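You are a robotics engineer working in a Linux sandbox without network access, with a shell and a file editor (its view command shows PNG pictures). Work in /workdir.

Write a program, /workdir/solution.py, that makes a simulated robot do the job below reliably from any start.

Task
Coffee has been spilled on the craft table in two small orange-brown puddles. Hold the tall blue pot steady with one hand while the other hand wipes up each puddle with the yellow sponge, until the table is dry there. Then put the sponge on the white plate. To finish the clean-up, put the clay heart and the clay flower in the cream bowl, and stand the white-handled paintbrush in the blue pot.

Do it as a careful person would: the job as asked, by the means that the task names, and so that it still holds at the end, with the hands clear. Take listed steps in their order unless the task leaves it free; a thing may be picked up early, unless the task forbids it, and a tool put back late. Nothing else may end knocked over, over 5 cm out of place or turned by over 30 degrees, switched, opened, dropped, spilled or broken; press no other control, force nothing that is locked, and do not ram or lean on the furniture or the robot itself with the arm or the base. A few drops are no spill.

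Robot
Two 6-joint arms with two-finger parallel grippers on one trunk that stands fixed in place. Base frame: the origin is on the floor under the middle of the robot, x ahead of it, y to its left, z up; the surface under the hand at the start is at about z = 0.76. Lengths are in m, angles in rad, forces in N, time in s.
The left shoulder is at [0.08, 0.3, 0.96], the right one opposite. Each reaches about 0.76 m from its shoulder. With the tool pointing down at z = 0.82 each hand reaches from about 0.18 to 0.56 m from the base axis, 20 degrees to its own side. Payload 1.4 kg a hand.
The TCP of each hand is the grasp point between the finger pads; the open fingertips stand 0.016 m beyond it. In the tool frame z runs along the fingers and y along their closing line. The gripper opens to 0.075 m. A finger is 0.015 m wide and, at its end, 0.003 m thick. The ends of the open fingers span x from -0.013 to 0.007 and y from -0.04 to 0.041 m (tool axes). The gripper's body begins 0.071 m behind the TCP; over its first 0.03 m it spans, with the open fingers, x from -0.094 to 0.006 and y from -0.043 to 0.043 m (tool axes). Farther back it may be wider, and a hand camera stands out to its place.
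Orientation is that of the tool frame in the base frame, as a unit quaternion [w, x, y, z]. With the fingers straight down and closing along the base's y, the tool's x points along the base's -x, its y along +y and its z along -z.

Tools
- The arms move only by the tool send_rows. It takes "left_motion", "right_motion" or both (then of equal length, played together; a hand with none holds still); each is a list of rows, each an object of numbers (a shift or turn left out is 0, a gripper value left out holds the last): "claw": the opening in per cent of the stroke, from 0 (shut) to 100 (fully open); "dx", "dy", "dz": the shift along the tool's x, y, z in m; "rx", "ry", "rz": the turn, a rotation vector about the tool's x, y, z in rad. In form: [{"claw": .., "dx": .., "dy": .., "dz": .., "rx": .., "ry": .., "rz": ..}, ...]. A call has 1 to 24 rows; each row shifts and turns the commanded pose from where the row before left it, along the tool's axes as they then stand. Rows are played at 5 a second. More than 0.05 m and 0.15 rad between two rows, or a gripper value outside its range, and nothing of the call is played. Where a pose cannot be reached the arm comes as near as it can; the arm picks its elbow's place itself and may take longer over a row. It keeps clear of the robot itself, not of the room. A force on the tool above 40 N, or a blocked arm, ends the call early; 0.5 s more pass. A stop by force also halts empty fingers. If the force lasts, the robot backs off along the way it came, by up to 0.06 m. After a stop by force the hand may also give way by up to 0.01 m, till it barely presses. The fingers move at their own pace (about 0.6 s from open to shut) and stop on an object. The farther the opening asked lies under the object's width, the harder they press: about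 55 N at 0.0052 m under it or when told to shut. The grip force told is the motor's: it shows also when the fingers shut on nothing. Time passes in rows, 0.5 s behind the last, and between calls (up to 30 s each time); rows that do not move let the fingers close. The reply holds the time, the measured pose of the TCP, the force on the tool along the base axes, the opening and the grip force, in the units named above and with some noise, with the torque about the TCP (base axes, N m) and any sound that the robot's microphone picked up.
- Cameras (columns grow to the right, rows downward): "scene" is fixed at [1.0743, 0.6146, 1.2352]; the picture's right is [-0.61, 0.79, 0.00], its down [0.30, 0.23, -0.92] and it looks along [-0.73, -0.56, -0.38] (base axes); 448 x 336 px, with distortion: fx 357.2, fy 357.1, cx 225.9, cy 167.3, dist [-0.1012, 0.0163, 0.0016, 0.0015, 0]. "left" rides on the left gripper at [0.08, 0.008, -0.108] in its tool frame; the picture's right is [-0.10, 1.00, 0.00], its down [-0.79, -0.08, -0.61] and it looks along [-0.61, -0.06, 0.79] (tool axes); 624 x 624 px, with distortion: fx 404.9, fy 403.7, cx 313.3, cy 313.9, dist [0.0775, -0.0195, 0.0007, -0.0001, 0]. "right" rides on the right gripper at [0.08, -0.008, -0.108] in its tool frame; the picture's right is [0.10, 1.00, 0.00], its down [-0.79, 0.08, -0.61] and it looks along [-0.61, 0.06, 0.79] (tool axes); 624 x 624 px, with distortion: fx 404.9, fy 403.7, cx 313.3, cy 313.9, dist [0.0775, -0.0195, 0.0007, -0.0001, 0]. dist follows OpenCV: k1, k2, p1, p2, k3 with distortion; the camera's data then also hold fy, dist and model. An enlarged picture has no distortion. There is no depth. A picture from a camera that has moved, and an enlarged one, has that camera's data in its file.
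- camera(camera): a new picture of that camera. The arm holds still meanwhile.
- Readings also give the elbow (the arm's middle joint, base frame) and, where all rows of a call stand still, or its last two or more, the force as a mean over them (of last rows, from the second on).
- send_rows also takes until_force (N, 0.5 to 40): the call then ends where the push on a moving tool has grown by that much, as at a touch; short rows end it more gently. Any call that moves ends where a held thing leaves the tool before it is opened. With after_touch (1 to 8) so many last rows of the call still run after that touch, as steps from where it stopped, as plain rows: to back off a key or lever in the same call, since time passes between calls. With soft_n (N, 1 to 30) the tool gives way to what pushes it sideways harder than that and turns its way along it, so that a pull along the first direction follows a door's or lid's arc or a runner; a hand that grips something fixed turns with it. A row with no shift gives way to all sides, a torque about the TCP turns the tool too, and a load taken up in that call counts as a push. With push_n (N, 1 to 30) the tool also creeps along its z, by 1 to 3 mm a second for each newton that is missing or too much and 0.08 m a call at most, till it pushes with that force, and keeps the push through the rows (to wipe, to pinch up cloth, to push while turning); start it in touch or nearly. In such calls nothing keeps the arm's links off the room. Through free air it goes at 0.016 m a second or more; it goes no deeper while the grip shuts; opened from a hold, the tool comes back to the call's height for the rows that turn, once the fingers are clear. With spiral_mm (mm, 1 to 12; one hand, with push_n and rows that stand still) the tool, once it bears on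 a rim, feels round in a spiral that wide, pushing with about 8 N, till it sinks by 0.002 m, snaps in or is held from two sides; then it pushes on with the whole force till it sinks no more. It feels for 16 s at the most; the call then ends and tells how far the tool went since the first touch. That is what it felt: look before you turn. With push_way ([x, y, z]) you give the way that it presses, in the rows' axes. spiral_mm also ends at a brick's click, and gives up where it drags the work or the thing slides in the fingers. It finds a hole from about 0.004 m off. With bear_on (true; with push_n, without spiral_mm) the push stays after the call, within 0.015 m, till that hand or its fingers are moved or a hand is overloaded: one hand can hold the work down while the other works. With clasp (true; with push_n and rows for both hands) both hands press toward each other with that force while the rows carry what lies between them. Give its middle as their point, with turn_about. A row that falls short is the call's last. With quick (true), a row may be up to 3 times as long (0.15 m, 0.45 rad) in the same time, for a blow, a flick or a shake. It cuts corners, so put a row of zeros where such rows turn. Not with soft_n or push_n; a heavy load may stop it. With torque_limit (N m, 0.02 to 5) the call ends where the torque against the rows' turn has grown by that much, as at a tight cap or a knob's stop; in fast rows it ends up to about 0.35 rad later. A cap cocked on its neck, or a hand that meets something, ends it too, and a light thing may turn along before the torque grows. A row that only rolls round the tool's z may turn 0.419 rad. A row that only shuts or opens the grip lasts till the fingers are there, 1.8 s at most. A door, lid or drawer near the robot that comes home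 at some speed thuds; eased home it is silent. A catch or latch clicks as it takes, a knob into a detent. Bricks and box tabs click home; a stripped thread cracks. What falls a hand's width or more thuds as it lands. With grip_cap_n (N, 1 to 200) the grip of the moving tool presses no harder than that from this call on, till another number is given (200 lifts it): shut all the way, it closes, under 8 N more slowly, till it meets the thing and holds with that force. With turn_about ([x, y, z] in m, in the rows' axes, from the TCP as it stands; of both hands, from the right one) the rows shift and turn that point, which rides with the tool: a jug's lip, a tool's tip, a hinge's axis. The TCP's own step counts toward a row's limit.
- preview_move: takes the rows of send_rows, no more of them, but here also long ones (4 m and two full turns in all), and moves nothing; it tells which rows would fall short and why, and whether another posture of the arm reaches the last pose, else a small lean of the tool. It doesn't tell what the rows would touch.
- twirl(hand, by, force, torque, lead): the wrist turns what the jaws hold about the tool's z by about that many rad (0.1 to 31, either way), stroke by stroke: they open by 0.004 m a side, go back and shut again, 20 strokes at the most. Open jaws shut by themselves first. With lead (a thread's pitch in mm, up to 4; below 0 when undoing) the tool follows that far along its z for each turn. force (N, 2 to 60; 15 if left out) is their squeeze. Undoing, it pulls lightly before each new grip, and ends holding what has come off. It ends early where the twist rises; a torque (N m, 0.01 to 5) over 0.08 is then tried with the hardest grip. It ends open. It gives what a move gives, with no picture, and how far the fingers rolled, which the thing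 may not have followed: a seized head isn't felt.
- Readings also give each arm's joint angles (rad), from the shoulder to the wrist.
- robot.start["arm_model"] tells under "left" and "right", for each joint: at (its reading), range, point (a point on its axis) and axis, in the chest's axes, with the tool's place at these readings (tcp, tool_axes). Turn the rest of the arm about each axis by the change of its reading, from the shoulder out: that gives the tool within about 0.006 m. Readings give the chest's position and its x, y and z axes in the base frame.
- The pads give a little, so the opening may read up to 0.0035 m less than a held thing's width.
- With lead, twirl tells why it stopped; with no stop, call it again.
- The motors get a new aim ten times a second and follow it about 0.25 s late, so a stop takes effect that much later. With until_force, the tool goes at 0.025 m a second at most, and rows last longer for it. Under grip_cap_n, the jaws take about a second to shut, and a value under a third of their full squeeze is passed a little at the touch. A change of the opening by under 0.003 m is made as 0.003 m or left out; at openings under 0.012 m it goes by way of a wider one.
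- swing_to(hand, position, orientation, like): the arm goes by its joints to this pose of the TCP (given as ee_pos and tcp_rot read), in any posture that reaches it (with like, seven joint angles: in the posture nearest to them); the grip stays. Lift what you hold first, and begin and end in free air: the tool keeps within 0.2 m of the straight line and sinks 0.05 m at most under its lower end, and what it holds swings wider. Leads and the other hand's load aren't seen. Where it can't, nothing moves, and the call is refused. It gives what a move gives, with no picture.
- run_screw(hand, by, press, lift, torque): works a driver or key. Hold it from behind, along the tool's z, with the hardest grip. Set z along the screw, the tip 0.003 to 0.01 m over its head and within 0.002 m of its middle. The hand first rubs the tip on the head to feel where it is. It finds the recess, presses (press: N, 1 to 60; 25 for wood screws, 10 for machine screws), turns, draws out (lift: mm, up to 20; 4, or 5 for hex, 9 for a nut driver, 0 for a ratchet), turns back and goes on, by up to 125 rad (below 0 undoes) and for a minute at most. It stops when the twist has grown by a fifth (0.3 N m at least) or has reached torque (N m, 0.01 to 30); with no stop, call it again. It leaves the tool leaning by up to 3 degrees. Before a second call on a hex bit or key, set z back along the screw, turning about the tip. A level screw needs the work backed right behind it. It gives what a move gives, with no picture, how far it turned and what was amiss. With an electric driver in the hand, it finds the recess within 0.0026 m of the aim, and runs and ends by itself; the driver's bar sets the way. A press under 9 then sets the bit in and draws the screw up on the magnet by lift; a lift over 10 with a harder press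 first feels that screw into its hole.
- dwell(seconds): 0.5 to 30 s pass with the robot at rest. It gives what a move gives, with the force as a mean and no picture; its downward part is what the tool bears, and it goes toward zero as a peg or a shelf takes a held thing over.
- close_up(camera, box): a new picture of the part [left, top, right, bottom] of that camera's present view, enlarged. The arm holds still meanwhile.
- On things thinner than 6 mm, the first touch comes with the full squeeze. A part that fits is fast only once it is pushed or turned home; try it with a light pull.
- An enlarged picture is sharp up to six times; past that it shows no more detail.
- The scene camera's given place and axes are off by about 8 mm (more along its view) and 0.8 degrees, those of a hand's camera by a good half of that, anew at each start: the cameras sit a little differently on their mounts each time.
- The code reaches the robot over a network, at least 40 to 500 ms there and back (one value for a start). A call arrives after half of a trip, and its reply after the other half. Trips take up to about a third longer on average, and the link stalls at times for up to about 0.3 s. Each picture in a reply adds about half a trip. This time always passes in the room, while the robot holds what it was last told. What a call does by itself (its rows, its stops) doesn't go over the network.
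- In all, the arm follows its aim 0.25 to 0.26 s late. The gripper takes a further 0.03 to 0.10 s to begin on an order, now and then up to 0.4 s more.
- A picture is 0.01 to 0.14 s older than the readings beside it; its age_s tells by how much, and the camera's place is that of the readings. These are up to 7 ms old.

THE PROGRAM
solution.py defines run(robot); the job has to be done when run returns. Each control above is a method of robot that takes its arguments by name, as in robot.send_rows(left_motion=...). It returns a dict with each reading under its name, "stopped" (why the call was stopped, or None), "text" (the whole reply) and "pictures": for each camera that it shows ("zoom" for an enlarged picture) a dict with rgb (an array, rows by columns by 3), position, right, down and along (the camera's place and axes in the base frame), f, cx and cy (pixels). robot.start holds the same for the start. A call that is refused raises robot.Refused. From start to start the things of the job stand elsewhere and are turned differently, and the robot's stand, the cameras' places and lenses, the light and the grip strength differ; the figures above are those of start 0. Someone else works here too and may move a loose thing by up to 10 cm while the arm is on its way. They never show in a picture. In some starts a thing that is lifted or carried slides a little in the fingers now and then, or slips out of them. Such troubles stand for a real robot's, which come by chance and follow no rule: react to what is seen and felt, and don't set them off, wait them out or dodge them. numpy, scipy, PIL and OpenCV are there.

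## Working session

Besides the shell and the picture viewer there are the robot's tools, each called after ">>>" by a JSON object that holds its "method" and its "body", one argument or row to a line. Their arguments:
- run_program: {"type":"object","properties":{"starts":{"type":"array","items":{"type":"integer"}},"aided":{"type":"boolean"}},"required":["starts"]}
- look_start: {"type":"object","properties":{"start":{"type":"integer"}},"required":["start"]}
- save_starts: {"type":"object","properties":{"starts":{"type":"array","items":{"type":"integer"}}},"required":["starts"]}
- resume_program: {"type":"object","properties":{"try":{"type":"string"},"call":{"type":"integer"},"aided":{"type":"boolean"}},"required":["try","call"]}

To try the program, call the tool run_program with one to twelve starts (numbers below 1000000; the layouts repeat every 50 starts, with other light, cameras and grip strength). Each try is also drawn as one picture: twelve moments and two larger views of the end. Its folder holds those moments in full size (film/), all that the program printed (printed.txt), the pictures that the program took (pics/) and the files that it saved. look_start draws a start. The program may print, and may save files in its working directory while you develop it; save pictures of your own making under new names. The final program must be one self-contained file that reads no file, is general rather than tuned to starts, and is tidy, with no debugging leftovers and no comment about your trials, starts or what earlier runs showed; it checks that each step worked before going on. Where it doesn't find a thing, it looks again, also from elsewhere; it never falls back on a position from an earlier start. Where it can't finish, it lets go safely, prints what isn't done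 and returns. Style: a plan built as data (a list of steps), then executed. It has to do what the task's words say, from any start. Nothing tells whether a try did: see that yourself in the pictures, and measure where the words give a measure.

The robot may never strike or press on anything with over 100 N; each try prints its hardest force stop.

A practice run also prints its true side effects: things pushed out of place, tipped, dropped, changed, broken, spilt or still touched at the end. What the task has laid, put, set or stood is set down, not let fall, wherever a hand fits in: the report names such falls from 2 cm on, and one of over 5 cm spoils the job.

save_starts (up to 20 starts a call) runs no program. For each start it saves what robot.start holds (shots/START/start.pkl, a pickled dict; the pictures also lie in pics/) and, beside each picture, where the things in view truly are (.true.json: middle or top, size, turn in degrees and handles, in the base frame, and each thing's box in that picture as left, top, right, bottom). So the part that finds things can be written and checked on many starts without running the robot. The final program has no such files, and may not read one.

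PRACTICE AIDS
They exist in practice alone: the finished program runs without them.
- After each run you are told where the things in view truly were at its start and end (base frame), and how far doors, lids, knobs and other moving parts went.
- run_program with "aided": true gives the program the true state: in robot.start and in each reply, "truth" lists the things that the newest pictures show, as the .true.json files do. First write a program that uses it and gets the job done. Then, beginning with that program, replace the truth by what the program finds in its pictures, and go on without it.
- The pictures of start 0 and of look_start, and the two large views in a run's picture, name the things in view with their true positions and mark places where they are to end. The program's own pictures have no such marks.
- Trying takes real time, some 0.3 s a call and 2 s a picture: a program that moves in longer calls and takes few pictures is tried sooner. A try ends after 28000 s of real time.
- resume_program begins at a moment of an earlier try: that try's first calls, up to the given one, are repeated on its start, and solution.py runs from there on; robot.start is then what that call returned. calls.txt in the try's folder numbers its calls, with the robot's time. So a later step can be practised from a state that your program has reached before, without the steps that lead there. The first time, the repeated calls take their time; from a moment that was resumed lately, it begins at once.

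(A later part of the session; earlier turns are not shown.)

>>> {"method": "run_program", "body": {
  "starts": [184,185,187,189,204,213,216,218,222,228,230,238],
  "aided": true
}}

```text
start 184: the program ran to its end; ended at 460 s after 215 calls; force stops 0; side effects: none; picture: runs/032_start184/film.png
truly, at the start (base frame, m): brush pot middle [0.427, -0.148, 0.808], turned -106.0 degrees; sponge middle [0.455, 0.157, 0.776]; side plate middle [0.469, 0.408, 0.77], turned 23.0 degrees; clay heart middle [0.59, -0.225, 0.766], turned 180.0 degrees; cereal bowl middle [0.446, -0.283, 0.794], turned 89.0 degrees; clay flower middle [0.55, -0.123, 0.777], turned -7.0 degrees; flat paintbrush middle [0.337, -0.198, 0.764], turned 88.0 degrees; brush pot top [0.427, -0.148, 0.764], turned -106.0 degrees; fine paintbrush middle [0.43, -0.733, 0.764], turned -89.0 degrees; red paint dish middle [0.55, -0.63, 0.773], turned 180.0 degrees; wide paintbrush middle [0.47, -0.733, 0.764], turned -89.0 degrees
truly, at the end (base frame, m): brush pot middle [0.391, -0.096, 0.808], turned -102.0 degrees; sponge middle [0.471, 0.409, 0.782]; side plate middle [0.469, 0.408, 0.77], turned 23.0 degrees; clay heart middle [0.447, -0.284, 0.774], turned -178.0 degrees; cereal bowl middle [0.446, -0.283, 0.794], turned 89.0 degrees; clay flower middle [0.441, -0.289, 0.798], turned -128.0 degrees; flat paintbrush middle [0.378, -0.113, 0.845], turned -136.0 degrees; brush pot top [0.391, -0.096, 0.764], turned -102.0 degrees; right table drawer middle [0.529, -0.34, 0.653], slid to 0.0 (shut 0.0, open 0.33); left table drawer middle [0.53, 0.38, 0.653], slid to 0.0 (shut 0.0, open 0.33); red paint dish middle [0.55, -0.63, 0.773], turned 180.0 degrees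; fine paintbrush middle [0.43, -0.733, 0.764], turned -89.0 degrees
truly, parts that move: left table drawer slides from 0 (shut) to 330 (open) mm: 0 at the start, 0 to 0 on the way, 0 at the end; right table drawer slides from 0 (shut) to 330 (open) mm: 0 at the start, 0 to 0 on the way, 0 at the end; silver bottle flip lid turns from 0 (shut) to 150 (open) degrees: -0 at the start, -0 to -0 on the way, -0 at the end; raw sienna bottle flip lid turns from 0 (shut) to 150 (open) degrees: 0 at the start, 0 to 0 on the way, 0 at the end; snow white bottle flip lid turns from 0 (shut) to 150 (open) degrees: -0 at the start, -0 to -0 on the way, -0 at the end
hold the pot steady: the pot is not seen where it was
put the clay heart in the bowl: the fingers did not get round the heart
All done.
cpu 61 MB 373

start 185: the program ran to its end; ended at 377 s after 188 calls; force stops 0; side effects: none; picture: runs/032_start185/film.png
truly, at the start (base frame, m): brush pot middle [0.458, -0.097, 0.808], turned -129.0 degrees; sponge middle [0.498, 0.14, 0.776]; side plate middle [0.567, 0.408, 0.77], turned 0.0 degrees; clay heart middle [0.64, -0.225, 0.766], turned 180.0 degrees; cereal bowl middle [0.53, -0.419, 0.794], turned 176.0 degrees; clay flower middle [0.615, -0.034, 0.777], turned 5.0 degrees; flat paintbrush middle [0.447, -0.25, 0.764], turned 143.0 degrees; brush pot top [0.458, -0.097, 0.764], turned -129.0 degrees
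truly, at the end (base frame, m): brush pot middle [0.458, -0.098, 0.808], turned -129.0 degrees; sponge middle [0.57, 0.408, 0.782]; side plate middle [0.567, 0.408, 0.77], turned 0.0 degrees; cereal bowl middle [0.53, -0.419, 0.794], turned 176.0 degrees; clay flower middle [0.528, -0.422, 0.798], turned -33.0 degrees; flat paintbrush middle [0.454, -0.077, 0.845], turned 97.0 degrees; brush pot top [0.458, -0.098, 0.764], turned -129.0 degrees; right table drawer middle [0.579, -0.34, 0.653], slid to 0.0 (shut 0.0, open 0.33)
truly, parts that move: left table drawer slides from 0 (shut) to 330 (open) mm: 0 at the start, 0 to 0 on the way, 0 at the end; right table drawer slides from 0 (shut) to 330 (open) mm: 0 at the start, 0 to 0 on the way, 0 at the end; silver bottle flip lid turns from 0 (shut) to 150 (open) degrees: -0 at the start, -0 to -0 on the way, -0 at the end; raw sienna bottle flip lid turns from 0 (shut) to 150 (open) degrees: 0 at the start, 0 to 0 on the way, 0 at the end; snow white bottle flip lid turns from 0 (shut) to 150 (open) degrees: -0 at the start, -0 to -0 on the way, -0 at the end; stone taupe bottle flip lid turns from 0 (shut) to 150 (open) degrees: -0 at the start, -0 to -0 on the way, -0 at the end; ivory bottle flip lid turns from 0 (shut) to 150 (open) degrees: -0 at the start, -0 to -0 on the way, -0 at the end
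All done.
cpu 49 MB 397

start 187: the program ran to its end; ended at 437 s after 201 calls; force stops 0; side effects: none; picture: runs/032_start187/film.png
truly, at the start (base frame, m): brush pot middle [0.508, -0.053, 0.808], turned -17.0 degrees; sponge middle [0.502, 0.195, 0.776]; side plate middle [0.553, 0.441, 0.77], turned -38.0 degrees; clay heart middle [0.64, -0.175, 0.766], turned 180.0 degrees; cereal bowl middle [0.553, -0.411, 0.794], turned -29.0 degrees; clay flower middle [0.616, -0.082, 0.777], turned -87.0 degrees; flat paintbrush middle [0.428, -0.171, 0.764], turned 78.0 degrees; brush pot top [0.508, -0.053, 0.764], turned -17.0 degrees
truly, at the end (base frame, m): brush pot middle [0.512, -0.051, 0.808], turned -22.0 degrees; sponge middle [0.555, 0.442, 0.782]; side plate middle [0.553, 0.441, 0.77], turned -38.0 degrees; clay heart middle [0.554, -0.412, 0.774], turned 179.0 degrees; cereal bowl middle [0.553, -0.411, 0.794], turned -29.0 degrees; clay flower middle [0.557, -0.415, 0.798], turned 178.0 degrees; flat paintbrush middle [0.532, -0.055, 0.845], turned -4.0 degrees; brush pot top [0.512, -0.051, 0.764], turned -22.0 degrees; fine paintbrush middle [0.48, -0.683, 0.764], turned -89.0 degrees; red paint dish middle [0.6, -0.58, 0.773], turned 180.0 degrees; right table drawer middle [0.579, -0.29, 0.653], slid to 0.0 (shut 0.0, open 0.33)
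truly, parts that move: left table drawer slides from 0 (shut) to 330 (open) mm: 0 at the start, 0 to 0 on the way, 0 at the end; right table drawer slides from 0 (shut) to 330 (open) mm: 0 at the start, 0 to 0 on the way, 0 at the end; silver bottle flip lid turns from 0 (shut) to 150 (open) degrees: -0 at the start, -0 to -0 on the way, -0 at the end; raw sienna bottle flip lid turns from 0 (shut) to 150 (open) degrees: 0 at the start, 0 to 0 on the way, 0 at the end; snow white bottle flip lid turns from 0 (shut) to 150 (open) degrees: -0 at the start, -0 to -0 on the way, -0 at the end
put the clay flower in the bowl: the fingers did not get round the flower
All done.
cpu 55 MB 390

start 189: the program ran to its end; ended at 396 s after 184 calls; force stops 0; side effects: none; picture: runs/032_start189/film.png
truly, at the start (base frame, m): brush pot middle [0.483, -0.15, 0.808], turned -151.0 degrees; sponge middle [0.505, 0.103, 0.776]; side plate middle [0.441, 0.381, 0.77], turned -160.0 degrees; clay heart middle [0.552, -0.293, 0.766], turned -24.0 degrees; cereal bowl middle [0.56, -0.463, 0.794], turned -124.0 degrees; clay flower middle [0.619, -0.193, 0.777], turned -1.0 degrees; flat paintbrush middle [0.384, -0.259, 0.764], turned 100.0 degrees; brush pot top [0.483, -0.15, 0.764], turned -151.0 degrees
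truly, at the end (base frame, m): brush pot middle [0.486, -0.148, 0.808], turned -154.0 degrees; sponge middle [0.439, 0.386, 0.782]; side plate middle [0.441, 0.381, 0.77], turned -160.0 degrees; cereal bowl middle [0.56, -0.463, 0.794], turned -124.0 degrees; clay flower middle [0.56, -0.465, 0.798], turned -57.0 degrees; flat paintbrush middle [0.507, -0.147, 0.845], turned 6.0 degrees; brush pot top [0.486, -0.148, 0.764], turned -154.0 degrees; right table drawer middle [0.579, -0.39, 0.653], slid to 0.0 (shut 0.0, open 0.33)
truly, parts that move: left table drawer slides from 0 (shut) to 330 (open) mm: 0 at the start, 0 to 0 on the way, 0 at the end; right table drawer slides from 0 (shut) to 330 (open) mm: 0 at the start, 0 to 0 on the way, 0 at the end; silver bottle flip lid turns from 0 (shut) to 150 (open) degrees: -0 at the start, -0 to -0 on the way, -0 at the end; raw sienna bottle flip lid turns from 0 (shut) to 150 (open) degrees: 0 at the start, 0 to 0 on the way, 0 at the end; snow white bottle flip lid turns from 0 (shut) to 150 (open) degrees: -0 at the start, -0 to -0 on the way, -0 at the end
All done.
cpu 49 MB 396

start 204: the program ran to its end; ended at 522 s after 236 calls; force stops 0; side effects: none; picture: runs/032_start204/film.png
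truly, at the start (base frame, m): brush pot middle [0.472, -0.16, 0.808], turned 76.0 degrees; sponge middle [0.481, 0.134, 0.776]; side plate middle [0.465, 0.313, 0.77], turned -169.0 degrees; clay heart middle [0.64, -0.225, 0.766], turned 180.0 degrees; cereal bowl middle [0.487, -0.366, 0.794], turned 86.0 degrees; clay flower middle [0.631, -0.13, 0.777], turned 180.0 degrees; flat paintbrush middle [0.563, -0.124, 0.764], turned 88.0 degrees; brush pot top [0.472, -0.16, 0.764], turned 76.0 degrees
truly, at the end (base frame, m): brush pot middle [0.471, -0.16, 0.808], turned 78.0 degrees; sponge middle [0.464, 0.315, 0.782]; side plate middle [0.465, 0.313, 0.77], turned -169.0 degrees; clay heart middle [0.486, -0.368, 0.774], turned 150.0 degrees; cereal bowl middle [0.487, -0.366, 0.794], turned 87.0 degrees; clay flower middle [0.487, -0.37, 0.798], turned 164.0 degrees; flat paintbrush middle [0.466, -0.181, 0.845], turned -113.0 degrees; brush pot top [0.471, -0.16, 0.764], turned 78.0 degrees; right table drawer middle [0.579, -0.34, 0.653], slid to 0.0 (shut 0.0, open 0.33)
truly, parts that move: left table drawer slides from 0 (shut) to 330 (open) mm: 0 at the start, 0 to 0 on the way, 0 at the end; right table drawer slides from 0 (shut) to 330 (open) mm: 0 at the start, 0 to 0 on the way, 0 at the end; silver bottle flip lid turns from 0 (shut) to 150 (open) degrees: -0 at the start, -0 to -0 on the way, -0 at the end; raw sienna bottle flip lid turns from 0 (shut) to 150 (open) degrees: 0 at the start, 0 to 0 on the way, 0 at the end; snow white bottle flip lid turns from 0 (shut) to 150 (open) degrees: -0 at the start, -0 to -0 on the way, -0 at the end
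put the clay flower in the bowl: the flower is not seen where it was
put the clay flower in the bowl: the flower is not seen where it was
stand the paintbrush in the pot: the brush is not seen where it was
All done.
cpu 67 MB 378

start 213: the program ran to its end; ended at 493 s after 220 calls; force stops 0; side effects: none; picture: runs/032_start213/film.png
truly, at the start (base frame, m): brush pot middle [0.544, -0.135, 0.808], turned 77.0 degrees; sponge middle [0.549, 0.126, 0.776]; side plate middle [0.478, 0.426, 0.77], turned 5.0 degrees; clay heart middle [0.69, -0.225, 0.766], turned 180.0 degrees; cereal bowl middle [0.515, -0.345, 0.794], turned 80.0 degrees; clay flower middle [0.679, -0.022, 0.777], turned -74.0 degrees; flat paintbrush middle [0.537, -0.218, 0.764], turned 180.0 degrees; brush pot top [0.544, -0.135, 0.764], turned 77.0 degrees
truly, at the end (base frame, m): brush pot middle [0.637, -0.12, 0.808], turned 74.0 degrees; sponge middle [0.474, 0.428, 0.782]; side plate middle [0.478, 0.426, 0.77], turned 5.0 degrees; clay heart middle [0.519, -0.346, 0.774], turned 134.0 degrees; cereal bowl middle [0.515, -0.345, 0.794], turned 80.0 degrees; clay flower middle [0.512, -0.343, 0.798], turned -134.0 degrees; flat paintbrush middle [0.531, -0.195, 0.797], turned -109.0 degrees; brush pot top [0.637, -0.12, 0.764], turned 74.0 degrees
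truly, parts that move: left table drawer slides from 0 (shut) to 330 (open) mm: 0 at the start, 0 to 0 on the way, 0 at the end; right table drawer slides from 0 (shut) to 330 (open) mm: 0 at the start, 0 to 0 on the way, 0 at the end; silver bottle flip lid turns from 0 (shut) to 150 (open) degrees: -0 at the start, -0 to -0 on the way, -0 at the end; raw sienna bottle flip lid turns from 0 (shut) to 150 (open) degrees: 0 at the start, 0 to 0 on the way, 0 at the end
All done.
cpu 57 MB 391

start 216: the program ran to its end; ended at 422 s after 190 calls; force stops 0; side effects: none; picture: runs/032_start216/film.png
truly, at the start (base frame, m): brush pot middle [0.586, -0.099, 0.808], turned 167.0 degrees; sponge middle [0.545, 0.156, 0.776]; side plate middle [0.614, 0.373, 0.77], turned 64.0 degrees; clay heart middle [0.63, -0.274, 0.766], turned -139.0 degrees; cereal bowl middle [0.63, -0.413, 0.794], turned -78.0 degrees; clay flower middle [0.681, -0.13, 0.777], turned 180.0 degrees; flat paintbrush middle [0.446, -0.202, 0.764], turned -87.0 degrees; brush pot top [0.586, -0.099, 0.764], turned 167.0 degrees
truly, at the end (base frame, m): brush pot middle [0.599, -0.042, 0.808], turned 168.0 degrees; sponge middle [0.61, 0.374, 0.782]; side plate middle [0.614, 0.373, 0.77], turned 64.0 degrees; cereal bowl middle [0.63, -0.413, 0.794], turned -78.0 degrees; clay flower middle [0.636, -0.416, 0.798], turned 134.0 degrees; flat paintbrush middle [0.619, -0.045, 0.845], turned -9.0 degrees; brush pot top [0.599, -0.042, 0.764], turned 168.0 degrees
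truly, parts that move: left table drawer slides from 0 (shut) to 330 (open) mm: 0 at the start, 0 to 0 on the way, 0 at the end; right table drawer slides from 0 (shut) to 330 (open) mm: 0 at the start, 0 to 0 on the way, 0 at the end; silver bottle flip lid turns from 0 (shut) to 150 (open) degrees: -0 at the start, -0 to -0 on the way, -0 at the end; raw sienna bottle flip lid turns from 0 (shut) to 150 (open) degrees: 0 at the start, 0 to 0 on the way, 0 at the end
put the clay flower in the bowl: the pot is not seen where it was
All done.
cpu 53 MB 372

start 218: the program ran to its end; ended at 446 s after 209 calls; force stops 0; side effects: none; picture: runs/032_start218/film.png
truly, at the start (base frame, m): brush pot middle [0.507, -0.073, 0.808], turned 69.0 degrees; sponge middle [0.492, 0.183, 0.776]; side plate middle [0.544, 0.421, 0.77], turned 11.0 degrees; clay heart middle [0.592, -0.185, 0.766], turned 9.0 degrees; cereal bowl middle [0.588, -0.353, 0.794], turned -75.0 degrees; clay flower middle [0.625, -0.015, 0.777], turned 69.0 degrees; flat paintbrush middle [0.423, -0.267, 0.764], turned 97.0 degrees; brush pot top [0.507, -0.073, 0.764], turned 69.0 degrees
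truly, at the end (base frame, m): brush pot middle [0.506, -0.075, 0.808], turned 71.0 degrees; sponge middle [0.539, 0.425, 0.782]; side plate middle [0.544, 0.421, 0.77], turned 11.0 degrees; cereal bowl middle [0.588, -0.353, 0.794], turned -75.0 degrees; clay flower middle [0.593, -0.354, 0.798], turned 58.0 degrees; flat paintbrush middle [0.527, -0.078, 0.845], turned 0.0 degrees; brush pot top [0.506, -0.075, 0.764], turned 71.0 degrees; fine paintbrush middle [0.48, -0.683, 0.764], turned -89.0 degrees; red paint dish middle [0.6, -0.58, 0.773], turned 180.0 degrees; right table drawer middle [0.579, -0.29, 0.653], slid to 0.0 (shut 0.0, open 0.33)
truly, parts that move: left table drawer slides from 0 (shut) to 330 (open) mm: 0 at the start, 0 to 0 on the way, 0 at the end; right table drawer slides from 0 (shut) to 330 (open) mm: 0 at the start, 0 to 0 on the way, 0 at the end; silver bottle flip lid turns from 0 (shut) to 150 (open) degrees: -0 at the start, -0 to -0 on the way, -0 at the end; raw sienna bottle flip lid turns from 0 (shut) to 150 (open) degrees: 0 at the start, 0 to 0 on the way, 0 at the end; ivory bottle flip lid turns from 0 (shut) to 150 (open) degrees: -0 at the start, -0 to -0 on the way, -0 at the end
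All done.
cpu 61 MB 375

start 222: the program ran to its end; ended at 493 s after 204 calls; force stops 0; side effects: none; picture: runs/032_start222/film.png
truly, at the start (base frame, m): brush pot middle [0.55, -0.171, 0.808], turned 103.0 degrees; sponge middle [0.553, 0.081, 0.776]; side plate middle [0.497, 0.314, 0.77], turned 82.0 degrees; clay heart middle [0.69, -0.275, 0.766], turned 180.0 degrees; cereal bowl middle [0.621, -0.415, 0.794], turned 16.0 degrees; clay flower middle [0.678, -0.139, 0.777], turned -139.0 degrees; flat paintbrush middle [0.475, -0.289, 0.764], turned -97.0 degrees; brush pot top [0.55, -0.171, 0.764], turned 103.0 degrees
truly, at the end (base frame, m): brush pot middle [0.553, -0.166, 0.808], turned 97.0 degrees; sponge middle [0.497, 0.314, 0.782]; side plate middle [0.497, 0.314, 0.77], turned 82.0 degrees; cereal bowl middle [0.621, -0.415, 0.794], turned 16.0 degrees; clay flower middle [0.62, -0.413, 0.798], turned -134.0 degrees; flat paintbrush middle [0.567, -0.15, 0.845], turned 51.0 degrees; brush pot top [0.553, -0.166, 0.764], turned 97.0 degrees
truly, parts that move: left table drawer slides from 0 (shut) to 330 (open) mm: 0 at the start, 0 to 0 on the way, 0 at the end; right table drawer slides from 0 (shut) to 330 (open) mm: 0 at the start, 0 to 0 on the way, 0 at the end; silver bottle flip lid turns from 0 (shut) to 150 (open) degrees: -0 at the start, -0 to -0 on the way, -0 at the end; raw sienna bottle flip lid turns from 0 (shut) to 150 (open) degrees: 0 at the start, 0 to 0 on the way, 0 at the end
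All done.
cpu 54 MB 393

start 228: the program ran to its end; ended at 528 s after 224 calls; force stops 0; side effects: none; picture: runs/032_start228/film.png
truly, at the start (base frame, m): brush pot middle [0.534, -0.178, 0.808], turned 159.0 degrees; sponge middle [0.513, 0.094, 0.776]; side plate middle [0.547, 0.363, 0.77], turned 114.0 degrees; clay heart middle [0.596, -0.322, 0.766], turned -152.0 degrees; cereal bowl middle [0.571, -0.454, 0.794], turned 174.0 degrees; clay flower middle [0.631, -0.18, 0.777], turned 180.0 degrees; flat paintbrush middle [0.404, -0.286, 0.764], turned 70.0 degrees; brush pot top [0.534, -0.178, 0.764], turned 159.0 degrees
truly, at the end (base frame, m): brush pot middle [0.508, -0.178, 0.808], turned 165.0 degrees; sponge middle [0.548, 0.364, 0.782]; side plate middle [0.547, 0.363, 0.77], turned 114.0 degrees; cereal bowl middle [0.571, -0.454, 0.794], turned 174.0 degrees; clay flower middle [0.572, -0.457, 0.798], turned 134.0 degrees; flat paintbrush middle [0.521, -0.162, 0.845], turned 54.0 degrees; brush pot top [0.508, -0.178, 0.764], turned 165.0 degrees; right table drawer middle [0.579, -0.39, 0.653], slid to 0.0 (shut 0.0, open 0.33)
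truly, parts that move: left table drawer slides from 0 (shut) to 330 (open) mm: 0 at the start, 0 to 0 on the way, 0 at the end; right table drawer slides from 0 (shut) to 330 (open) mm: 0 at the start, 0 to 0 on the way, 0 at the end; silver bottle flip lid turns from 0 (shut) to 150 (open) degrees: -0 at the start, -0 to -0 on the way, -0 at the end; raw sienna bottle flip lid turns from 0 (shut) to 150 (open) degrees: 0 at the start, 0 to 0 on the way, 0 at the end
stand the paintbrush in the pot: the fingers did not get round the brush
All done.
cpu 62 MB 374

start 230: the program ran to its end; ended at 465 s after 197 calls; force stops 0; side effects: none; picture: runs/032_start230/film.png
truly, at the start (base frame, m): brush pot middle [0.536, -0.139, 0.808], turned 83.0 degrees; sponge middle [0.488, 0.092, 0.776]; side plate middle [0.565, 0.341, 0.77], turned -66.0 degrees; clay heart middle [0.625, -0.318, 0.766], turned 76.0 degrees; cereal bowl middle [0.518, -0.472, 0.794], turned 137.0 degrees; clay flower middle [0.631, -0.18, 0.777], turned 180.0 degrees; flat paintbrush middle [0.418, -0.257, 0.764], turned -1.0 degrees; brush pot top [0.536, -0.139, 0.764], turned 83.0 degrees
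truly, at the end (base frame, m): brush pot middle [0.539, -0.136, 0.808], turned 79.0 degrees; sponge middle [0.563, 0.341, 0.782]; side plate middle [0.565, 0.341, 0.77], turned -66.0 degrees; clay heart middle [0.521, -0.479, 0.774], turned 45.0 degrees; cereal bowl middle [0.518, -0.472, 0.794], turned 137.0 degrees; clay flower middle [0.52, -0.474, 0.798], turned 135.0 degrees; flat paintbrush middle [0.552, -0.119, 0.845], turned 62.0 degrees; brush pot top [0.539, -0.136, 0.764], turned 79.0 degrees; right table drawer middle [0.579, -0.39, 0.653], slid to 0.0 (shut 0.0, open 0.33)
truly, parts that move: left table drawer slides from 0 (shut) to 330 (open) mm: 0 at the start, 0 to 0 on the way, 0 at the end; right table drawer slides from 0 (shut) to 330 (open) mm: 0 at the start, 0 to 0 on the way, 0 at the end; silver bottle flip lid turns from 0 (shut) to 150 (open) degrees: -0 at the start, -0 to -0 on the way, -0 at the end; raw sienna bottle flip lid turns from 0 (shut) to 150 (open) degrees: 0 at the start, 0 to 0 on the way, 0 at the end; snow white bottle flip lid turns from 0 (shut) to 150 (open) degrees: -0 at the start, -0 to -0 on the way, -0 at the end; golden yellow bottle flip lid turns from 0 (shut) to 150 (open) degrees: 0 at the start, 0 to 0 on the way, 0 at the end
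All done.
cpu 67 MB 393

start 238: the program ran to its end; ended at 472 s after 225 calls; force stops 0; side effects: none; picture: runs/032_start238/film.png
truly, at the start (base frame, m): brush pot middle [0.563, -0.092, 0.808], turned 180.0 degrees; sponge middle [0.534, 0.138, 0.776]; side plate middle [0.554, 0.414, 0.77], turned -147.0 degrees; clay heart middle [0.69, -0.225, 0.766], turned 180.0 degrees; cereal bowl middle [0.595, -0.422, 0.794], turned 102.0 degrees; clay flower middle [0.658, -0.133, 0.777], turned -13.0 degrees; flat paintbrush middle [0.603, -0.299, 0.764], turned 1.0 degrees; brush pot top [0.563, -0.092, 0.764], turned 180.0 degrees
truly, at the end (base frame, m): brush pot middle [0.566, -0.088, 0.808], turned 177.0 degrees; sponge middle [0.553, 0.416, 0.782]; side plate middle [0.554, 0.414, 0.77], turned -147.0 degrees; cereal bowl middle [0.595, -0.422, 0.794], turned 102.0 degrees; clay flower middle [0.595, -0.421, 0.798], turned -58.0 degrees; flat paintbrush middle [0.576, -0.071, 0.845], turned 58.0 degrees; brush pot top [0.566, -0.088, 0.764], turned 177.0 degrees
truly, parts that move: left table drawer slides from 0 (shut) to 330 (open) mm: 0 at the start, 0 to 0 on the way, 0 at the end; right table drawer slides from 0 (shut) to 330 (open) mm: 0 at the start, 0 to 0 on the way, 0 at the end; raw sienna bottle flip lid turns from 0 (shut) to 150 (open) degrees: 0 at the start, 0 to 0 on the way, 0 at the end; silver bottle flip lid turns from 0 (shut) to 150 (open) degrees: -0 at the start, -0 to -0 on the way, -0 at the end; snow white bottle flip lid turns from 0 (shut) to 150 (open) degrees: -0 at the start, -0 to -0 on the way, -0 at the end
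All done.
cpu 66 MB 395
```

```bash
cd /workdir && ls && wc -l parts/*.py && cat dev/t.sh && ls -d *032_start213* */032_start213* 2>/dev/null
```

```text
dev
out
parts
pics
runs
shots
solution.py
start0
  198 parts/p1_kin.py
  178 parts/p2_view.py
  321 parts/p3_find.py
   85 parts/p4_room.py
  127 parts/p5_arm.py
  395 parts/p6_plan.py
  194 parts/p7_look.py
  334 parts/p8_steps.py
   47 parts/p9_run.py
 1879 total
echo "== $1"; sed -n "/STEP $2/,/STEP $3/p" /workdir/runs/$1/trace.txt | grep -v "flower(-\?0.0" | cut -c1-150
runs/032_start213
```

```bash
cd /workdir && cat parts/p7_look.py parts/p8_steps.py parts/p9_run.py
```

```text
# ------------------------------------------------------------------------- looking

SURVEY = ((0.34, 0.26, 1.02, 0, 3), (0.46, 0.36, 1.0, -75, 20), (0.44, 0.17, 1.0, -40, 18),
          (0.53, 0.24, 0.95, 0, 25), (0.46, 0.2, 1.0, 85, 20), (0.38, 0.4, 0.98, 20, 5))   # x, y, z, roll, tilt


def survey_poses(hand, aside=0.0):
    for x, y, z, roll, tilt in SURVEY:
        position = (x, (y + aside) * SIDE[hand], z)
        yield tool_pose(position, azimuth(hand, position), tilt * DEG, roll=-roll * DEG * SIDE[hand])


def calibrate(job):
    """Picture the table from many poses of both hands and fit the arms to it; returns the views."""
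    views, tips = [], {}
    for aside in (0.0, 0.05, -0.03):
        for arm in job.arms.values():
            groups = {FULL_OPENING: [], 0.0: []}
            if job.robot.start[f"{arm.hand}_grip_width"] > FULL_OPENING - 0.001:
                groups[FULL_OPENING].append(View(job.robot.start["pictures"][arm.hand], arm.hand))
            for k, pose in enumerate(survey_poses(arm.hand, aside)):
                opening = FULL_OPENING if k in (0, len(SURVEY) - 1) else 0.0
                job.move(arm, pose)
                arm.open_to(opening)
                groups[opening].append(arm.picture())
            for opening, group in groups.items():
                mask = gripper_mask(group)
                for view in group:
                    view.free = (~grow(mask, 6)).astype(np.uint8)
                    view.free[len(mask) * 5 // 6:] = 0
                views += group
                if opening:
                    rays = fingertip_rays(group[0], mask)
                    miss = meet_level(ArmModel(arm.hand).mount(), rays, OPEN_TIPS[:, 2]) - OPEN_TIPS[:, :2]
                    if abs(miss).max() < 0.035 and norm(miss[0] - miss[1]) < 0.025:
                        tips[arm.hand] = rays
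        matches = match_views(views)
        if matches and len({*matches[0], *matches[1]}) >= 2 * len(SURVEY):
            models, miss = fit_arms(views, matches, tips)
            if miss < 0.003:
                for hand, model in models.items():
                    job.arms[hand].model = model
                for view in views:
                    view.pose = models[view.hand].pose(view.joints) @ models[view.hand].mount()
                return views
    raise Trouble("the pictures of the table do not agree with each other")


def vantages(job, arm, points, ignore, facing):
    """Tool poses from which the hand's camera sees the points: for each, its cost, the arm and the pose."""
    middle, other = points.mean(0), job.other(arm)
    yaw, tilt, roll, distance, aside = every(np.linspace(-1, 1, 5), np.linspace(0, 1.25, 6), np.linspace(-1.5, 1.5, 5),
                                             (0.22, 0.28, 0.35, 0.45), (-0.5, 0, 0.5))
    poses = (tool_pose(middle, azimuth(arm.hand, middle) + yaw, tilt, roll=roll)
             @ shift(distance * (0.3 - 0.2 * abs(aside)) - 0.08, distance * aside, 0.108 - distance))
    joints = arm.model.joints(poses)
    travel = joint_distance(joints - arm.aim)
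    usable = ((joint_room(joints) > 0.06) & (travel > 0.3) & (job.gaps(arm, poses, arm.balls).min(1) > 0.03)
              & (gap_to_table(place_balls(poses, arm.balls)) > SAFE_HEIGHT))
    if not usable.any():
        return []
    across_body = ramp(-SIDE[arm.hand] * joints[:, 0], 0.9, 1.4)
    poses, effort = poses[usable], (0.25 * travel + abs(aside) + 0.5 * yaw**4 + 3 * across_body)[usable]
    view = arm.locate(View(job.robot.start["pictures"][arm.hand], arm.hand))
    pixels = view.project(apply(arm.model.pose(view.joints) @ np.linalg.inv(poses), points))
    seen = cv2.remap(view.free, pixels.astype(np.float32), None, cv2.INTER_NEAREST) > 0
    cameras = (poses @ arm.model.mount())[:, :3, 3]
    rays = at_height(points[:, None] + (cameras[:, None] - points)[:, :, None] * np.linspace([0.08], [0.7], 12), 0.0)
    seen &= gap_to_things(rays, job.besides(ignore)) > 0
    seen &= gap_to_balls(rays, arm_balls(other.hand, other.pose, other.balls)) > 0.008
    offset = cameras - middle
    slant = norm(np.cross(offset, facing)) / (offset @ facing)
    costs = 8 * (1 - seen.mean(1)) + slant**2 + 3 * norm(offset) + effort
    return [(cost, arm, pose) for cost, pose in zip(costs, poses)]


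def look(job, arm):
    """A view by one hand's camera, without what the other arm hides in it."""
    view, other = arm.locate(arm.picture()), job.other(arm)
    for *centre, radius in arm_balls(other.hand, other.pose, hand_balls(other.hand, other.opening)):
        depth = (centre - view.pose[:3, 3]) @ view.pose[:3, 2]
        if depth > 0.05:
            pixel = view.project(np.array(centre)).astype(int).tolist()
            cv2.circle(view.free, pixel, round(view.focal[0] * (radius + 0.008) / depth), 0, -1)
    return view


def look_at(job, points, arms, ignore=None, facing=(0, 0, 1)):
    """A view of the points from the side that they face, by the best placed of these arms at a new pose."""
    options = [option for arm in arms for option in vantages(job, arm, points, ignore, facing)]
    for _, arm, pose in sorted(options, key=COST)[:24:3]:
        with suppress(Blocked):
            job.move(arm, pose)
            return look(job, arm)
    raise Trouble("no hand can get a view")


def seek(job, guess):
    """Look for a thing where it may be, then round about, then all over the table."""
    name, shape, expected = guess.name, SHAPES[guess.name], guess
    under = [thing for thing in job.besides() if (name, thing.name) == ("sponge", "plate")]
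    others = [thing for thing in job.besides(*job.lost) if thing not in under]
    across = sorted(np.arange(-0.5, 0.55, 0.2), key=lambda y: abs(y - guess.xy[1]))
    for place in [guess.xy, guess.xy, *ring(guess.xy, 0.1, 0)[::4, :2], *((np.mean(job.bare), y) for y in across)]:
        place = np.clip(place, *WORK_AREA)
        for _ in range(2):
            view = look_at(job, disc(place, shape.size + 0.025, TABLE + shape.level), job.free_arms(), name)
            thing = find(name, [view], others, (place - 0.24, place + 0.24))
            if not thing.is_sure(0.5, 0.8):
                break
            if name == "flower" and thing.in_view > 0.75:
                thing = either_way_up(thing, view)
            if thing.is_sure(0.97 if name == "brush" else 0.75) or thing.lies_like(expected):
                base = HOLLOWS["plate"][0][1] if gap_of_thing(name, thing.pose, under) < -0.015 else 0.0
                return replace(thing, base=base, contents=guess.contents)
            if thing.fit > 1.35:        # it is partly hidden, but what shows leaves no doubt
                expected = thing
            place = thing.xy            # a likely but unsure find gets a look of its own
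    return None


def locate_all(job, but=None):
    """Find the lost things again; what is nowhere to be seen is forgotten."""
    for name in (name for name in SHAPES if name in job.lost - {but}):
        job.things[name] = seek(job, job.things[name])
        job.lost.remove(name)
        if not job.things[name]:
            del job.things[name]


def locate(job, name, but=None):
    locate_all(job, but)
    if name not in job.things:
        raise Stuck(f"the {name} is nowhere to be seen")
    return job.things[name]


def confirm(job, name, view):
    """Check that a thing is still where it was, and take its exact place if the view shows enough of it."""
    known, others, reach = job.things[name], job.besides(name), SHAPES[name].size + 0.1
    if known.upturned is not None:      # from close by, its tipped face may be seen edge-on
        return known
    here = refine(known, [view], others)
    best = find(name, [view], others, (known.xy - reach, known.xy + reach), known.base)
    leniency = 0.1 * min(job.doubts[name], 2)
    elsewhere = best.is_sure(0.45, max(1, here.fit + 0.12 + leniency)) and norm(best.xy - here.xy) > 0.006
    if elsewhere or here.in_view > 0.15 and here.fit < 0.56 - leniency:
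        job.doubts[name] += 1
        if elsewhere:
            job.lose(best)
        else:
            job.distrust(name)
        raise Trouble(f"the {name} is not seen where it was")
    if here.is_sure(0.6, 0.75):
        job.things[name] = here
    return job.things[name]


def watch_brush(job, arm):
    """The other hand's view of the brush over the pot; checks that it has not swivelled in the fingers."""
    watcher, pot, hold = job.other(arm), job.things["pot"], arm.grasp.hold
    points = np.vstack([pot.rim, apply(arm.pose, arm.grasp.load[::4])])
    side = arm.pose[:3, 1] * np.sign(arm.pose[:2, 1] @ (SHOULDER[watcher.hand][:2] - pot.xy))
    angles = np.arange(-90, 91) * DEG
    holds = hold @ shift(z=0.012) @ turn("y", angles) @ shift(z=-0.012)
    scores = []
    for steepness in (1.6, 0.8, 0.6):
        view = look_at(job, points, [watcher], "pot", side + (0, 0, steepness))
        scores.append(rod_scores(view, arm.pose @ np.linalg.inv(holds)) - 0.1 * ramp(abs(angles), 0, 15 * DEG))
        mean = np.convolve(np.mean(scores, 0), np.ones(3) / 3, "same")
        if abs(angles[mean > mean.max() - 0.2]).max() < 12 * DEG and mean.max() > 0.55:
            break
    if abs(angles[mean.argmax()]) > 6 * DEG and mean.max() > 0.5:
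        arm.grasp = replace(arm.grasp, hold=holds[mean.argmax()])
        raise Trouble("the brush has swivelled in the fingers")
    return view


def wet_points(job, puddle, faintest):
    """The points in and round a puddle that still look stained, or that could not be seen."""
    grid = Grid(puddle.min(0) - 0.06, puddle.max(0) + 0.06, 0.001)
    away = cKDTree(puddle).query(grid.xy)[0]
    unseen, stained = away < 0.003, np.zeros(grid.shape, bool)
    for _ in range(4):
        wanted = grid.xy[grow(unseen, 8)]
        view = look_at(job, at_height(wanted[::1 + len(wanted) // 40], TABLE), job.free_arms())
        stain, seen = stain_map(view, grid, job.besides(), away > 0.008)
        stained |= grow(stain > faintest, -2) & (away < 0.015)
        unseen &= ~seen
        if not unseen.any():
            break
    return grid.xy[stained | unseen]


# ------------------------------------------------------------------------ handling

DESTINATION = {"sponge": "plate", "heart": "bowl", "flower": "bowl", "brush": "pot"}


def filling(job, dish):
    return sum(SHAPES[name].level for name in job.put_away if DESTINATION[name] == dish.name)


def destination(job, name):
    place = locate(job, DESTINATION[name])
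    place.contents = ()
    return standing_in(place) if name == "brush" else lying_in(name, place, filling(job, place))


def holds(arm):
    """Whether the fingers still feel what they have taken."""
    return bool(arm.grasp) and arm.squeeze > 2 and arm.opening > 0.0025


def close_on(job, arm, grasp):
    """Hover over a thing, look at it once more, come down round it and shut the fingers on it."""
    handling = HANDLING[grasp.name]
    arm.open_to(min(arm.opening, grasp.opening))
    job.move(arm, approach(job.things[grasp.name].pose @ grasp.hold)[0])
    arm.open_to(grasp.opening)
    hover, above, pose = approach(confirm(job, grasp.name, look(job, arm)).pose @ grasp.hold)
    arm.way_out = [above, hover]
    arm.follow(above)
    arm.settle(above, 0.003)
    confirm(job, grasp.name, look(job, arm))
    arm.slide(pose)
    if arm.pose[2, 3] - pose[2, 3] < 0.012:
        arm.settle(pose, 0.002)
    if arm.pose[2, 3] - pose[2, 3] < 0.005:
        arm.grip(0.0, handling.force)
        arm.grasp = grasp
    if not (holds(arm) and -0.008 - handling.give < arm.opening - grasp.width < 0.008):
        arm.grasp = None
        job.failed_grasps.append(grasp)
        job.distrust(grasp.name)
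        arm.open_to(grasp.opening)
        raise Trouble(f"the fingers did not get round the {grasp.name}")


def pick_up(job, arm, grasp):
    close_on(job, arm, grasp)
    thing = job.things.pop(grasp.name)
    if "bowl" in job.things:
        arm.way_out = [out_from_under(thing, job.things["bowl"]) @ pose for pose in arm.way_out]
    arm.withdraw()
    if not holds(arm):
        raise Trouble(f"the {grasp.name} did not come up")


def way_to(job, arm, target):
    cost, way = job.best_way(arm, arm.grasp, target)
    if not np.isfinite(cost):
        name = arm.grasp.name
        let_go(job)
        raise Trouble(f"the {name} cannot be brought there in this grasp")
    return way


def set_down(job, arm, way, check=lambda: None):
    """Lower what the hand holds until it rests, let go and come away; check is called on the way."""
    grasp = arm.grasp
    arm.way_out = [way[0]]
    for leg in (way[:2], way[2:-1]):
        arm.follow(*leg)
        check()
    for depth in np.arange(0, 0.026, 0.005):
        goal = shift(z=-depth) @ way[-1]
        if joint_room(arm.model.joints(goal)) < 0.015:
            break
        arm.slide(goal)
        if arm.pose[2, 3] - goal[2, 3] > (0.003 if depth else 0.007):
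            break
    eased = shift(z=0.003) @ arm.pose
    arm.follow(eased)
    arm.settle(eased, 0.002)
    if not holds(arm):
        raise Trouble(f"the {grasp.name} slipped")
    job.lose(arm.held)
    arm.grasp = None
    arm.grip(grasp.release)
    if arm.opening < grasp.release - 0.001:                     # the fingers bear on the dish's wall
        arm.grip(arm.opening - 0.003)
    if (arm.pose @ np.linalg.inv(grasp.hold))[2, 0] > 0.7:      # a standing thing is left sideways
        arm.open_to(0.04)
        arm.way_out = list(backing_off(eased))
    arm.withdraw()


def park(job, arm, target):
    cost, way = job.best_way(arm, arm.grasp, target)
    if not np.isfinite(cost):
        raise Stuck(f"there is no room to put the {arm.grasp.name} down")
    job.move(arm, way[0])
    set_down(job, arm, way)


def unhand(arm):
    opening, arm.grasp = arm.grasp.opening, None
    arm.grip(opening)
    arm.withdraw()


def release_pot(job):
    if job.holder("pot"):
        unhand(job.holder("pot"))


def rest(job, arm):
    if joint_distance(arm.model.joints(rest_pose(arm.hand)) - arm.aim) > 0.05:
        job.move(arm, rest_pose(arm.hand))


def push(job, arm, thing, way):
    arm.open_to(0.0)
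    job.move(arm, way[0])
    confirm(job, thing.name, look(job, arm))
    arm.way_out = [way[-2], way[-2] @ np.linalg.inv(way[2]) @ way[0]]
    job.lose(replace(thing, xy=thing.xy + (way[-1] - way[2])[:2, 3]))
    arm.follow(way[1])
    arm.settle(way[2], 0.002)
    arm.slide(way[-1], 0.005)
    arm.slide(way[-1])
    arm.withdraw()


def slide_dish(job, arm, grasp, target):
    end = job.best_way(arm, grasp, target)[1][-1]
    close_on(job, arm, grasp)
    try:
        arm.slide(shift(z=0.003) @ arm.pose)
        arm.slide(shift(z=0.003) @ end, 0.004)
        arm.settle(shift(z=0.002) @ end, 0.003)
        arm.slide(shift(z=-0.002) @ end)
    finally:
        job.lose(arm.held)
        arm.way_out = list(approach(arm.pose)[1::-1])
        unhand(arm)


def rearrange(job, thing, arms, targets):
    """Make a thing graspable: lay it elsewhere, or push it clear, or else ease a dish away from it."""
    parking = job.parking(thing.name, arms, targets())
    _, arm, grasp = job.best_grasp(thing, job.free_arms(), [parking])
    if arm:
        pick_up(job, arm, grasp)
        return park(job, arm, parking)
    _, arm, way = job.best_push(thing, arms, targets())
    if arm:
        return push(job, arm, thing, way)
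    for dish in (locate(job, "pot"), locate(job, "bowl")):
        aside = job.aside(dish, thing, arms, targets)
        _, arm, grasp = job.best_grasp(dish, job.free_arms(), [aside])
        if arm:
            return slide_dish(job, arm, grasp, aside)
    raise Stuck(f"there is no way to grasp the {thing.name}")


def take(job, name, arms, targets):
    """Pick a thing up so that it can be brought to what targets() lists; returns the arm that holds it."""
    for _ in range(6):
        if job.holder(name):
            return job.holder(name)
        thing, places = locate(job, name), targets()
        clear_hands(job)
        _, arm, grasp = job.best_grasp(thing, arms, places)
        if arm:
            pick_up(job, arm, grasp)
        elif job.holder("pot"):
            release_pot(job)
        else:
            rearrange(job, thing, arms, targets)
    raise Stuck(f"the {name} is too hard to get at")


def lies_in_place(job, name, just_set_down=False):
    """Whether a thing has left the fingers over its dish, and is seen in it."""
    guess, place = job.things.get(name), job.things.get(DESTINATION[name])
    if not (name in job.lost and place and norm(guess.xy - place.xy) < SHAPES[place.name].size + 0.01):
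        return False
    place = locate(job, place.name, but=name)
    if name == "brush":
        place.contents = (STANDING_BRUSH,)
    base = HOLLOWS[place.name][0][1] + filling(job, place)
    reach = SHAPES[place.name].size + SHAPES[name].size
    for _ in range(4):
        if name == "brush":
            view = look_at(job, disc(place.xy, 0.07, TABLE + 0.16), job.free_arms(), "pot")
            if brush_scores(view, leaning_in(place)).max() > 0.55:
                return True
        else:
            view = look_at(job, disc(place.xy, 0.05, TABLE + base + 0.02), job.free_arms())
            thing = find(name, [view], [], (place.xy - reach, place.xy + reach), base)
            least_fit = 0.7 if just_set_down or thing.lies_like(guess) else 0.87
            if thing.is_sure(0.7, least_fit) and norm(thing.xy - place.xy) < 0.55 * SHAPES[place.name].size:
                return True
    return False


# --------------------------------------------------------------------------- steps

def survey(job):
    job.views = views = calibrate(job)
    job.things, job.lost = {}, set()
    for name in SHAPES:
        job.things[name] = find(name, views, job.besides(*job.lost))
        if not job.things[name].is_sure():
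            job.lost.add(name)
    bare = find_bare_table(views, job.besides(*job.lost))
    if bare is None:
        raise Trouble("the table's edges are not seen")
    job.bare = bare
    locate_all(job)
    job.homes = {name: thing.xy for name, thing in job.things.items()}


def seek_puddles(job):
    puddles = find_puddles(job.views, job.besides(), job.bare)
    if len(puddles) < 2:
        job.views += [look_at(job, disc((np.mean(job.bare), y), 0.13, TABLE), job.free_arms())
                      for y in (-0.36, -0.12, 0.12, 0.36)]
        raise Trouble("the two puddles are not seen")
    job.puddles = puddles[:2]


def take_sponge(job):
    def targets():
        return [*(wiping(puddle, job.besides("sponge")) for puddle in job.puddles), destination(job, "sponge")]

    hand = "left" if job.puddles[0][:, 1].mean() > locate(job, "pot").xy[1] else "right"
    return take(job, "sponge", [job.arms[hand]], targets)


def hold_pot(job):
    wiper = take_sponge(job)
    if job.holder("pot"):
        return
    pot, arm = job.things["pot"], job.other(wiper)
    targets = [wiping(puddle, job.besides()) for puddle in job.puddles]
    candidates, options = job.open_grasps(pot, [arm]), []
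    for cost, _, grasp in candidates[::1 + len(candidates) // 50]:
        with arm.reserving(approach(pot.pose @ grasp.hold)):
            options.append((cost + sum(job.best_way(wiper, wiper.grasp, target)[0] for target in targets), grasp))
    cost, grasp = min(options, key=COST, default=(np.inf, None))
    if not np.isfinite(cost):
        let_go(job)
        raise Trouble("no hold on the pot leaves room to wipe")
    close_on(job, arm, grasp)


def wipe_puddles(job):
    while job.puddles:
        wet = job.puddles[0]
        for faintest in (0.05, 0.08, 0.12, 0.12):
            recover(job)
            hold_pot(job)
            arm = job.holder("sponge")
            hover, *lap = way_to(job, arm, wiping(wet, job.besides()))
            a, b, c, d = shift(z=-0.012) @ lap[::2]
            job.move(arm, hover)
            arm.way_out = [hover]
            arm.follow(a, b, c, d, a, c, b, d, c, b, a, d, a, step=0.008)
            arm.withdraw()
            wet = wet_points(job, job.puddles[0], faintest)
            if not len(wet):
                break
        else:
            raise Trouble("a puddle is still wet")
        job.puddles.pop(0)


def bring(job, name):
    place = DESTINATION[name]
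    arm = watcher = take(job, name, job.free_arms(), lambda: [destination(job, name)])
    rest(job, job.other(arm))
    way, planned_at = way_to(job, arm, destination(job, name)), job.things[place].xy
    job.move(arm, way[0])
    if name == "brush":
        watcher = job.other(arm)
        with arm.reserving([*way, *backing_off(way[-1])]):
            view = watch_brush(job, arm)
    else:
        view = look(job, watcher)
    way = shift(*confirm(job, place, view).xy - planned_at) @ way
    set_down(job, arm, way, lambda: confirm(job, place, look(job, watcher)))


def put_away(job, name):
    if not lies_in_place(job, name):
        bring(job, name)
        if not lies_in_place(job, name, just_set_down=True):
            job.lost.add(DESTINATION[name])
            raise Trouble(f"the {name} is not seen in its place")
    del job.things[name]
    job.lost.remove(name)
    job.put_away.append(name)


def clear_hands(job):
    for arm in sorted(job.free_arms(), key=lambda arm: arm is not job.moved_last):
        with suppress(Blocked):         # the other arm may have to make way first
            rest(job, arm)
    for arm in job.free_arms():
        rest(job, arm)


def let_go(job):
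    release_pot(job)
    for arm in job.arms.values():
        if arm.grasp:
            name, hold = arm.grasp.name, arm.grasp.hold     # the table turns back what has swivelled too far
            arm.grasp = min(grasps(name), key=lambda grasp: norm(twist_between(grasp.hold, hold)))
            rest(job, job.other(arm))
            park(job, arm, job.parking(name, [arm], []))


def recover(job):
    """Note what has left the fingers, and come away from the table."""
    for arm in job.arms.values():
        if arm.grasp:
            arm.read(job.robot.dwell(seconds=0.5))
            if not holds(arm):
                job.lose(arm.held)
                job.failed_grasps.append(arm.grasp)
                arm.grasp = None
    for arm in job.free_arms():
        arm.withdraw()


# ---------------------------------------------------------------------------- plan

@dataclass(frozen=True)
class Step:
    text: str
    action: callable
    arguments: tuple = ()
    needs: str = "look over the table"      # the step without which it is left out
    tries: int = 8


PLAN = [
    Step("look over the table", survey, needs="", tries=3),
    Step("find the puddles", seek_puddles, tries=3),
    Step("take the sponge", take_sponge, needs="find the puddles"),
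    Step("hold the pot steady", hold_pot, needs="take the sponge"),
    Step("wipe the puddles dry", wipe_puddles, needs="hold the pot steady"),
    Step("let go of the pot", release_pot),
    Step("put the sponge on the plate", put_away, ("sponge",)),
    Step("put the clay heart in the bowl", put_away, ("heart",)),
    Step("put the clay flower in the bowl", put_away, ("flower",)),
    Step("stand the paintbrush in the pot", put_away, ("brush",)),
    Step("take the hands clear", clear_hands, needs=""),
]
AFTER_FAILURE = Step("put down what is held", let_go)


def carry_out(job, step):
    for _ in range(step.tries):
        try:
            recover(job)
            step.action(job, *step.arguments)
            return True
        except (Trouble, Stuck, job.robot.Refused) as trouble:
            print(f"{step.text}: {trouble}")
            if isinstance(trouble, Stuck):
                break
    return False


def run(robot):
    job, undone = Job(robot), []
    for step in PLAN:
        if step.needs in undone or not carry_out(job, step):
            undone.append(step.text)
            carry_out(job, AFTER_FAILURE)
    print("Not done: " + "; ".join(undone) if undone else "All done.")
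```

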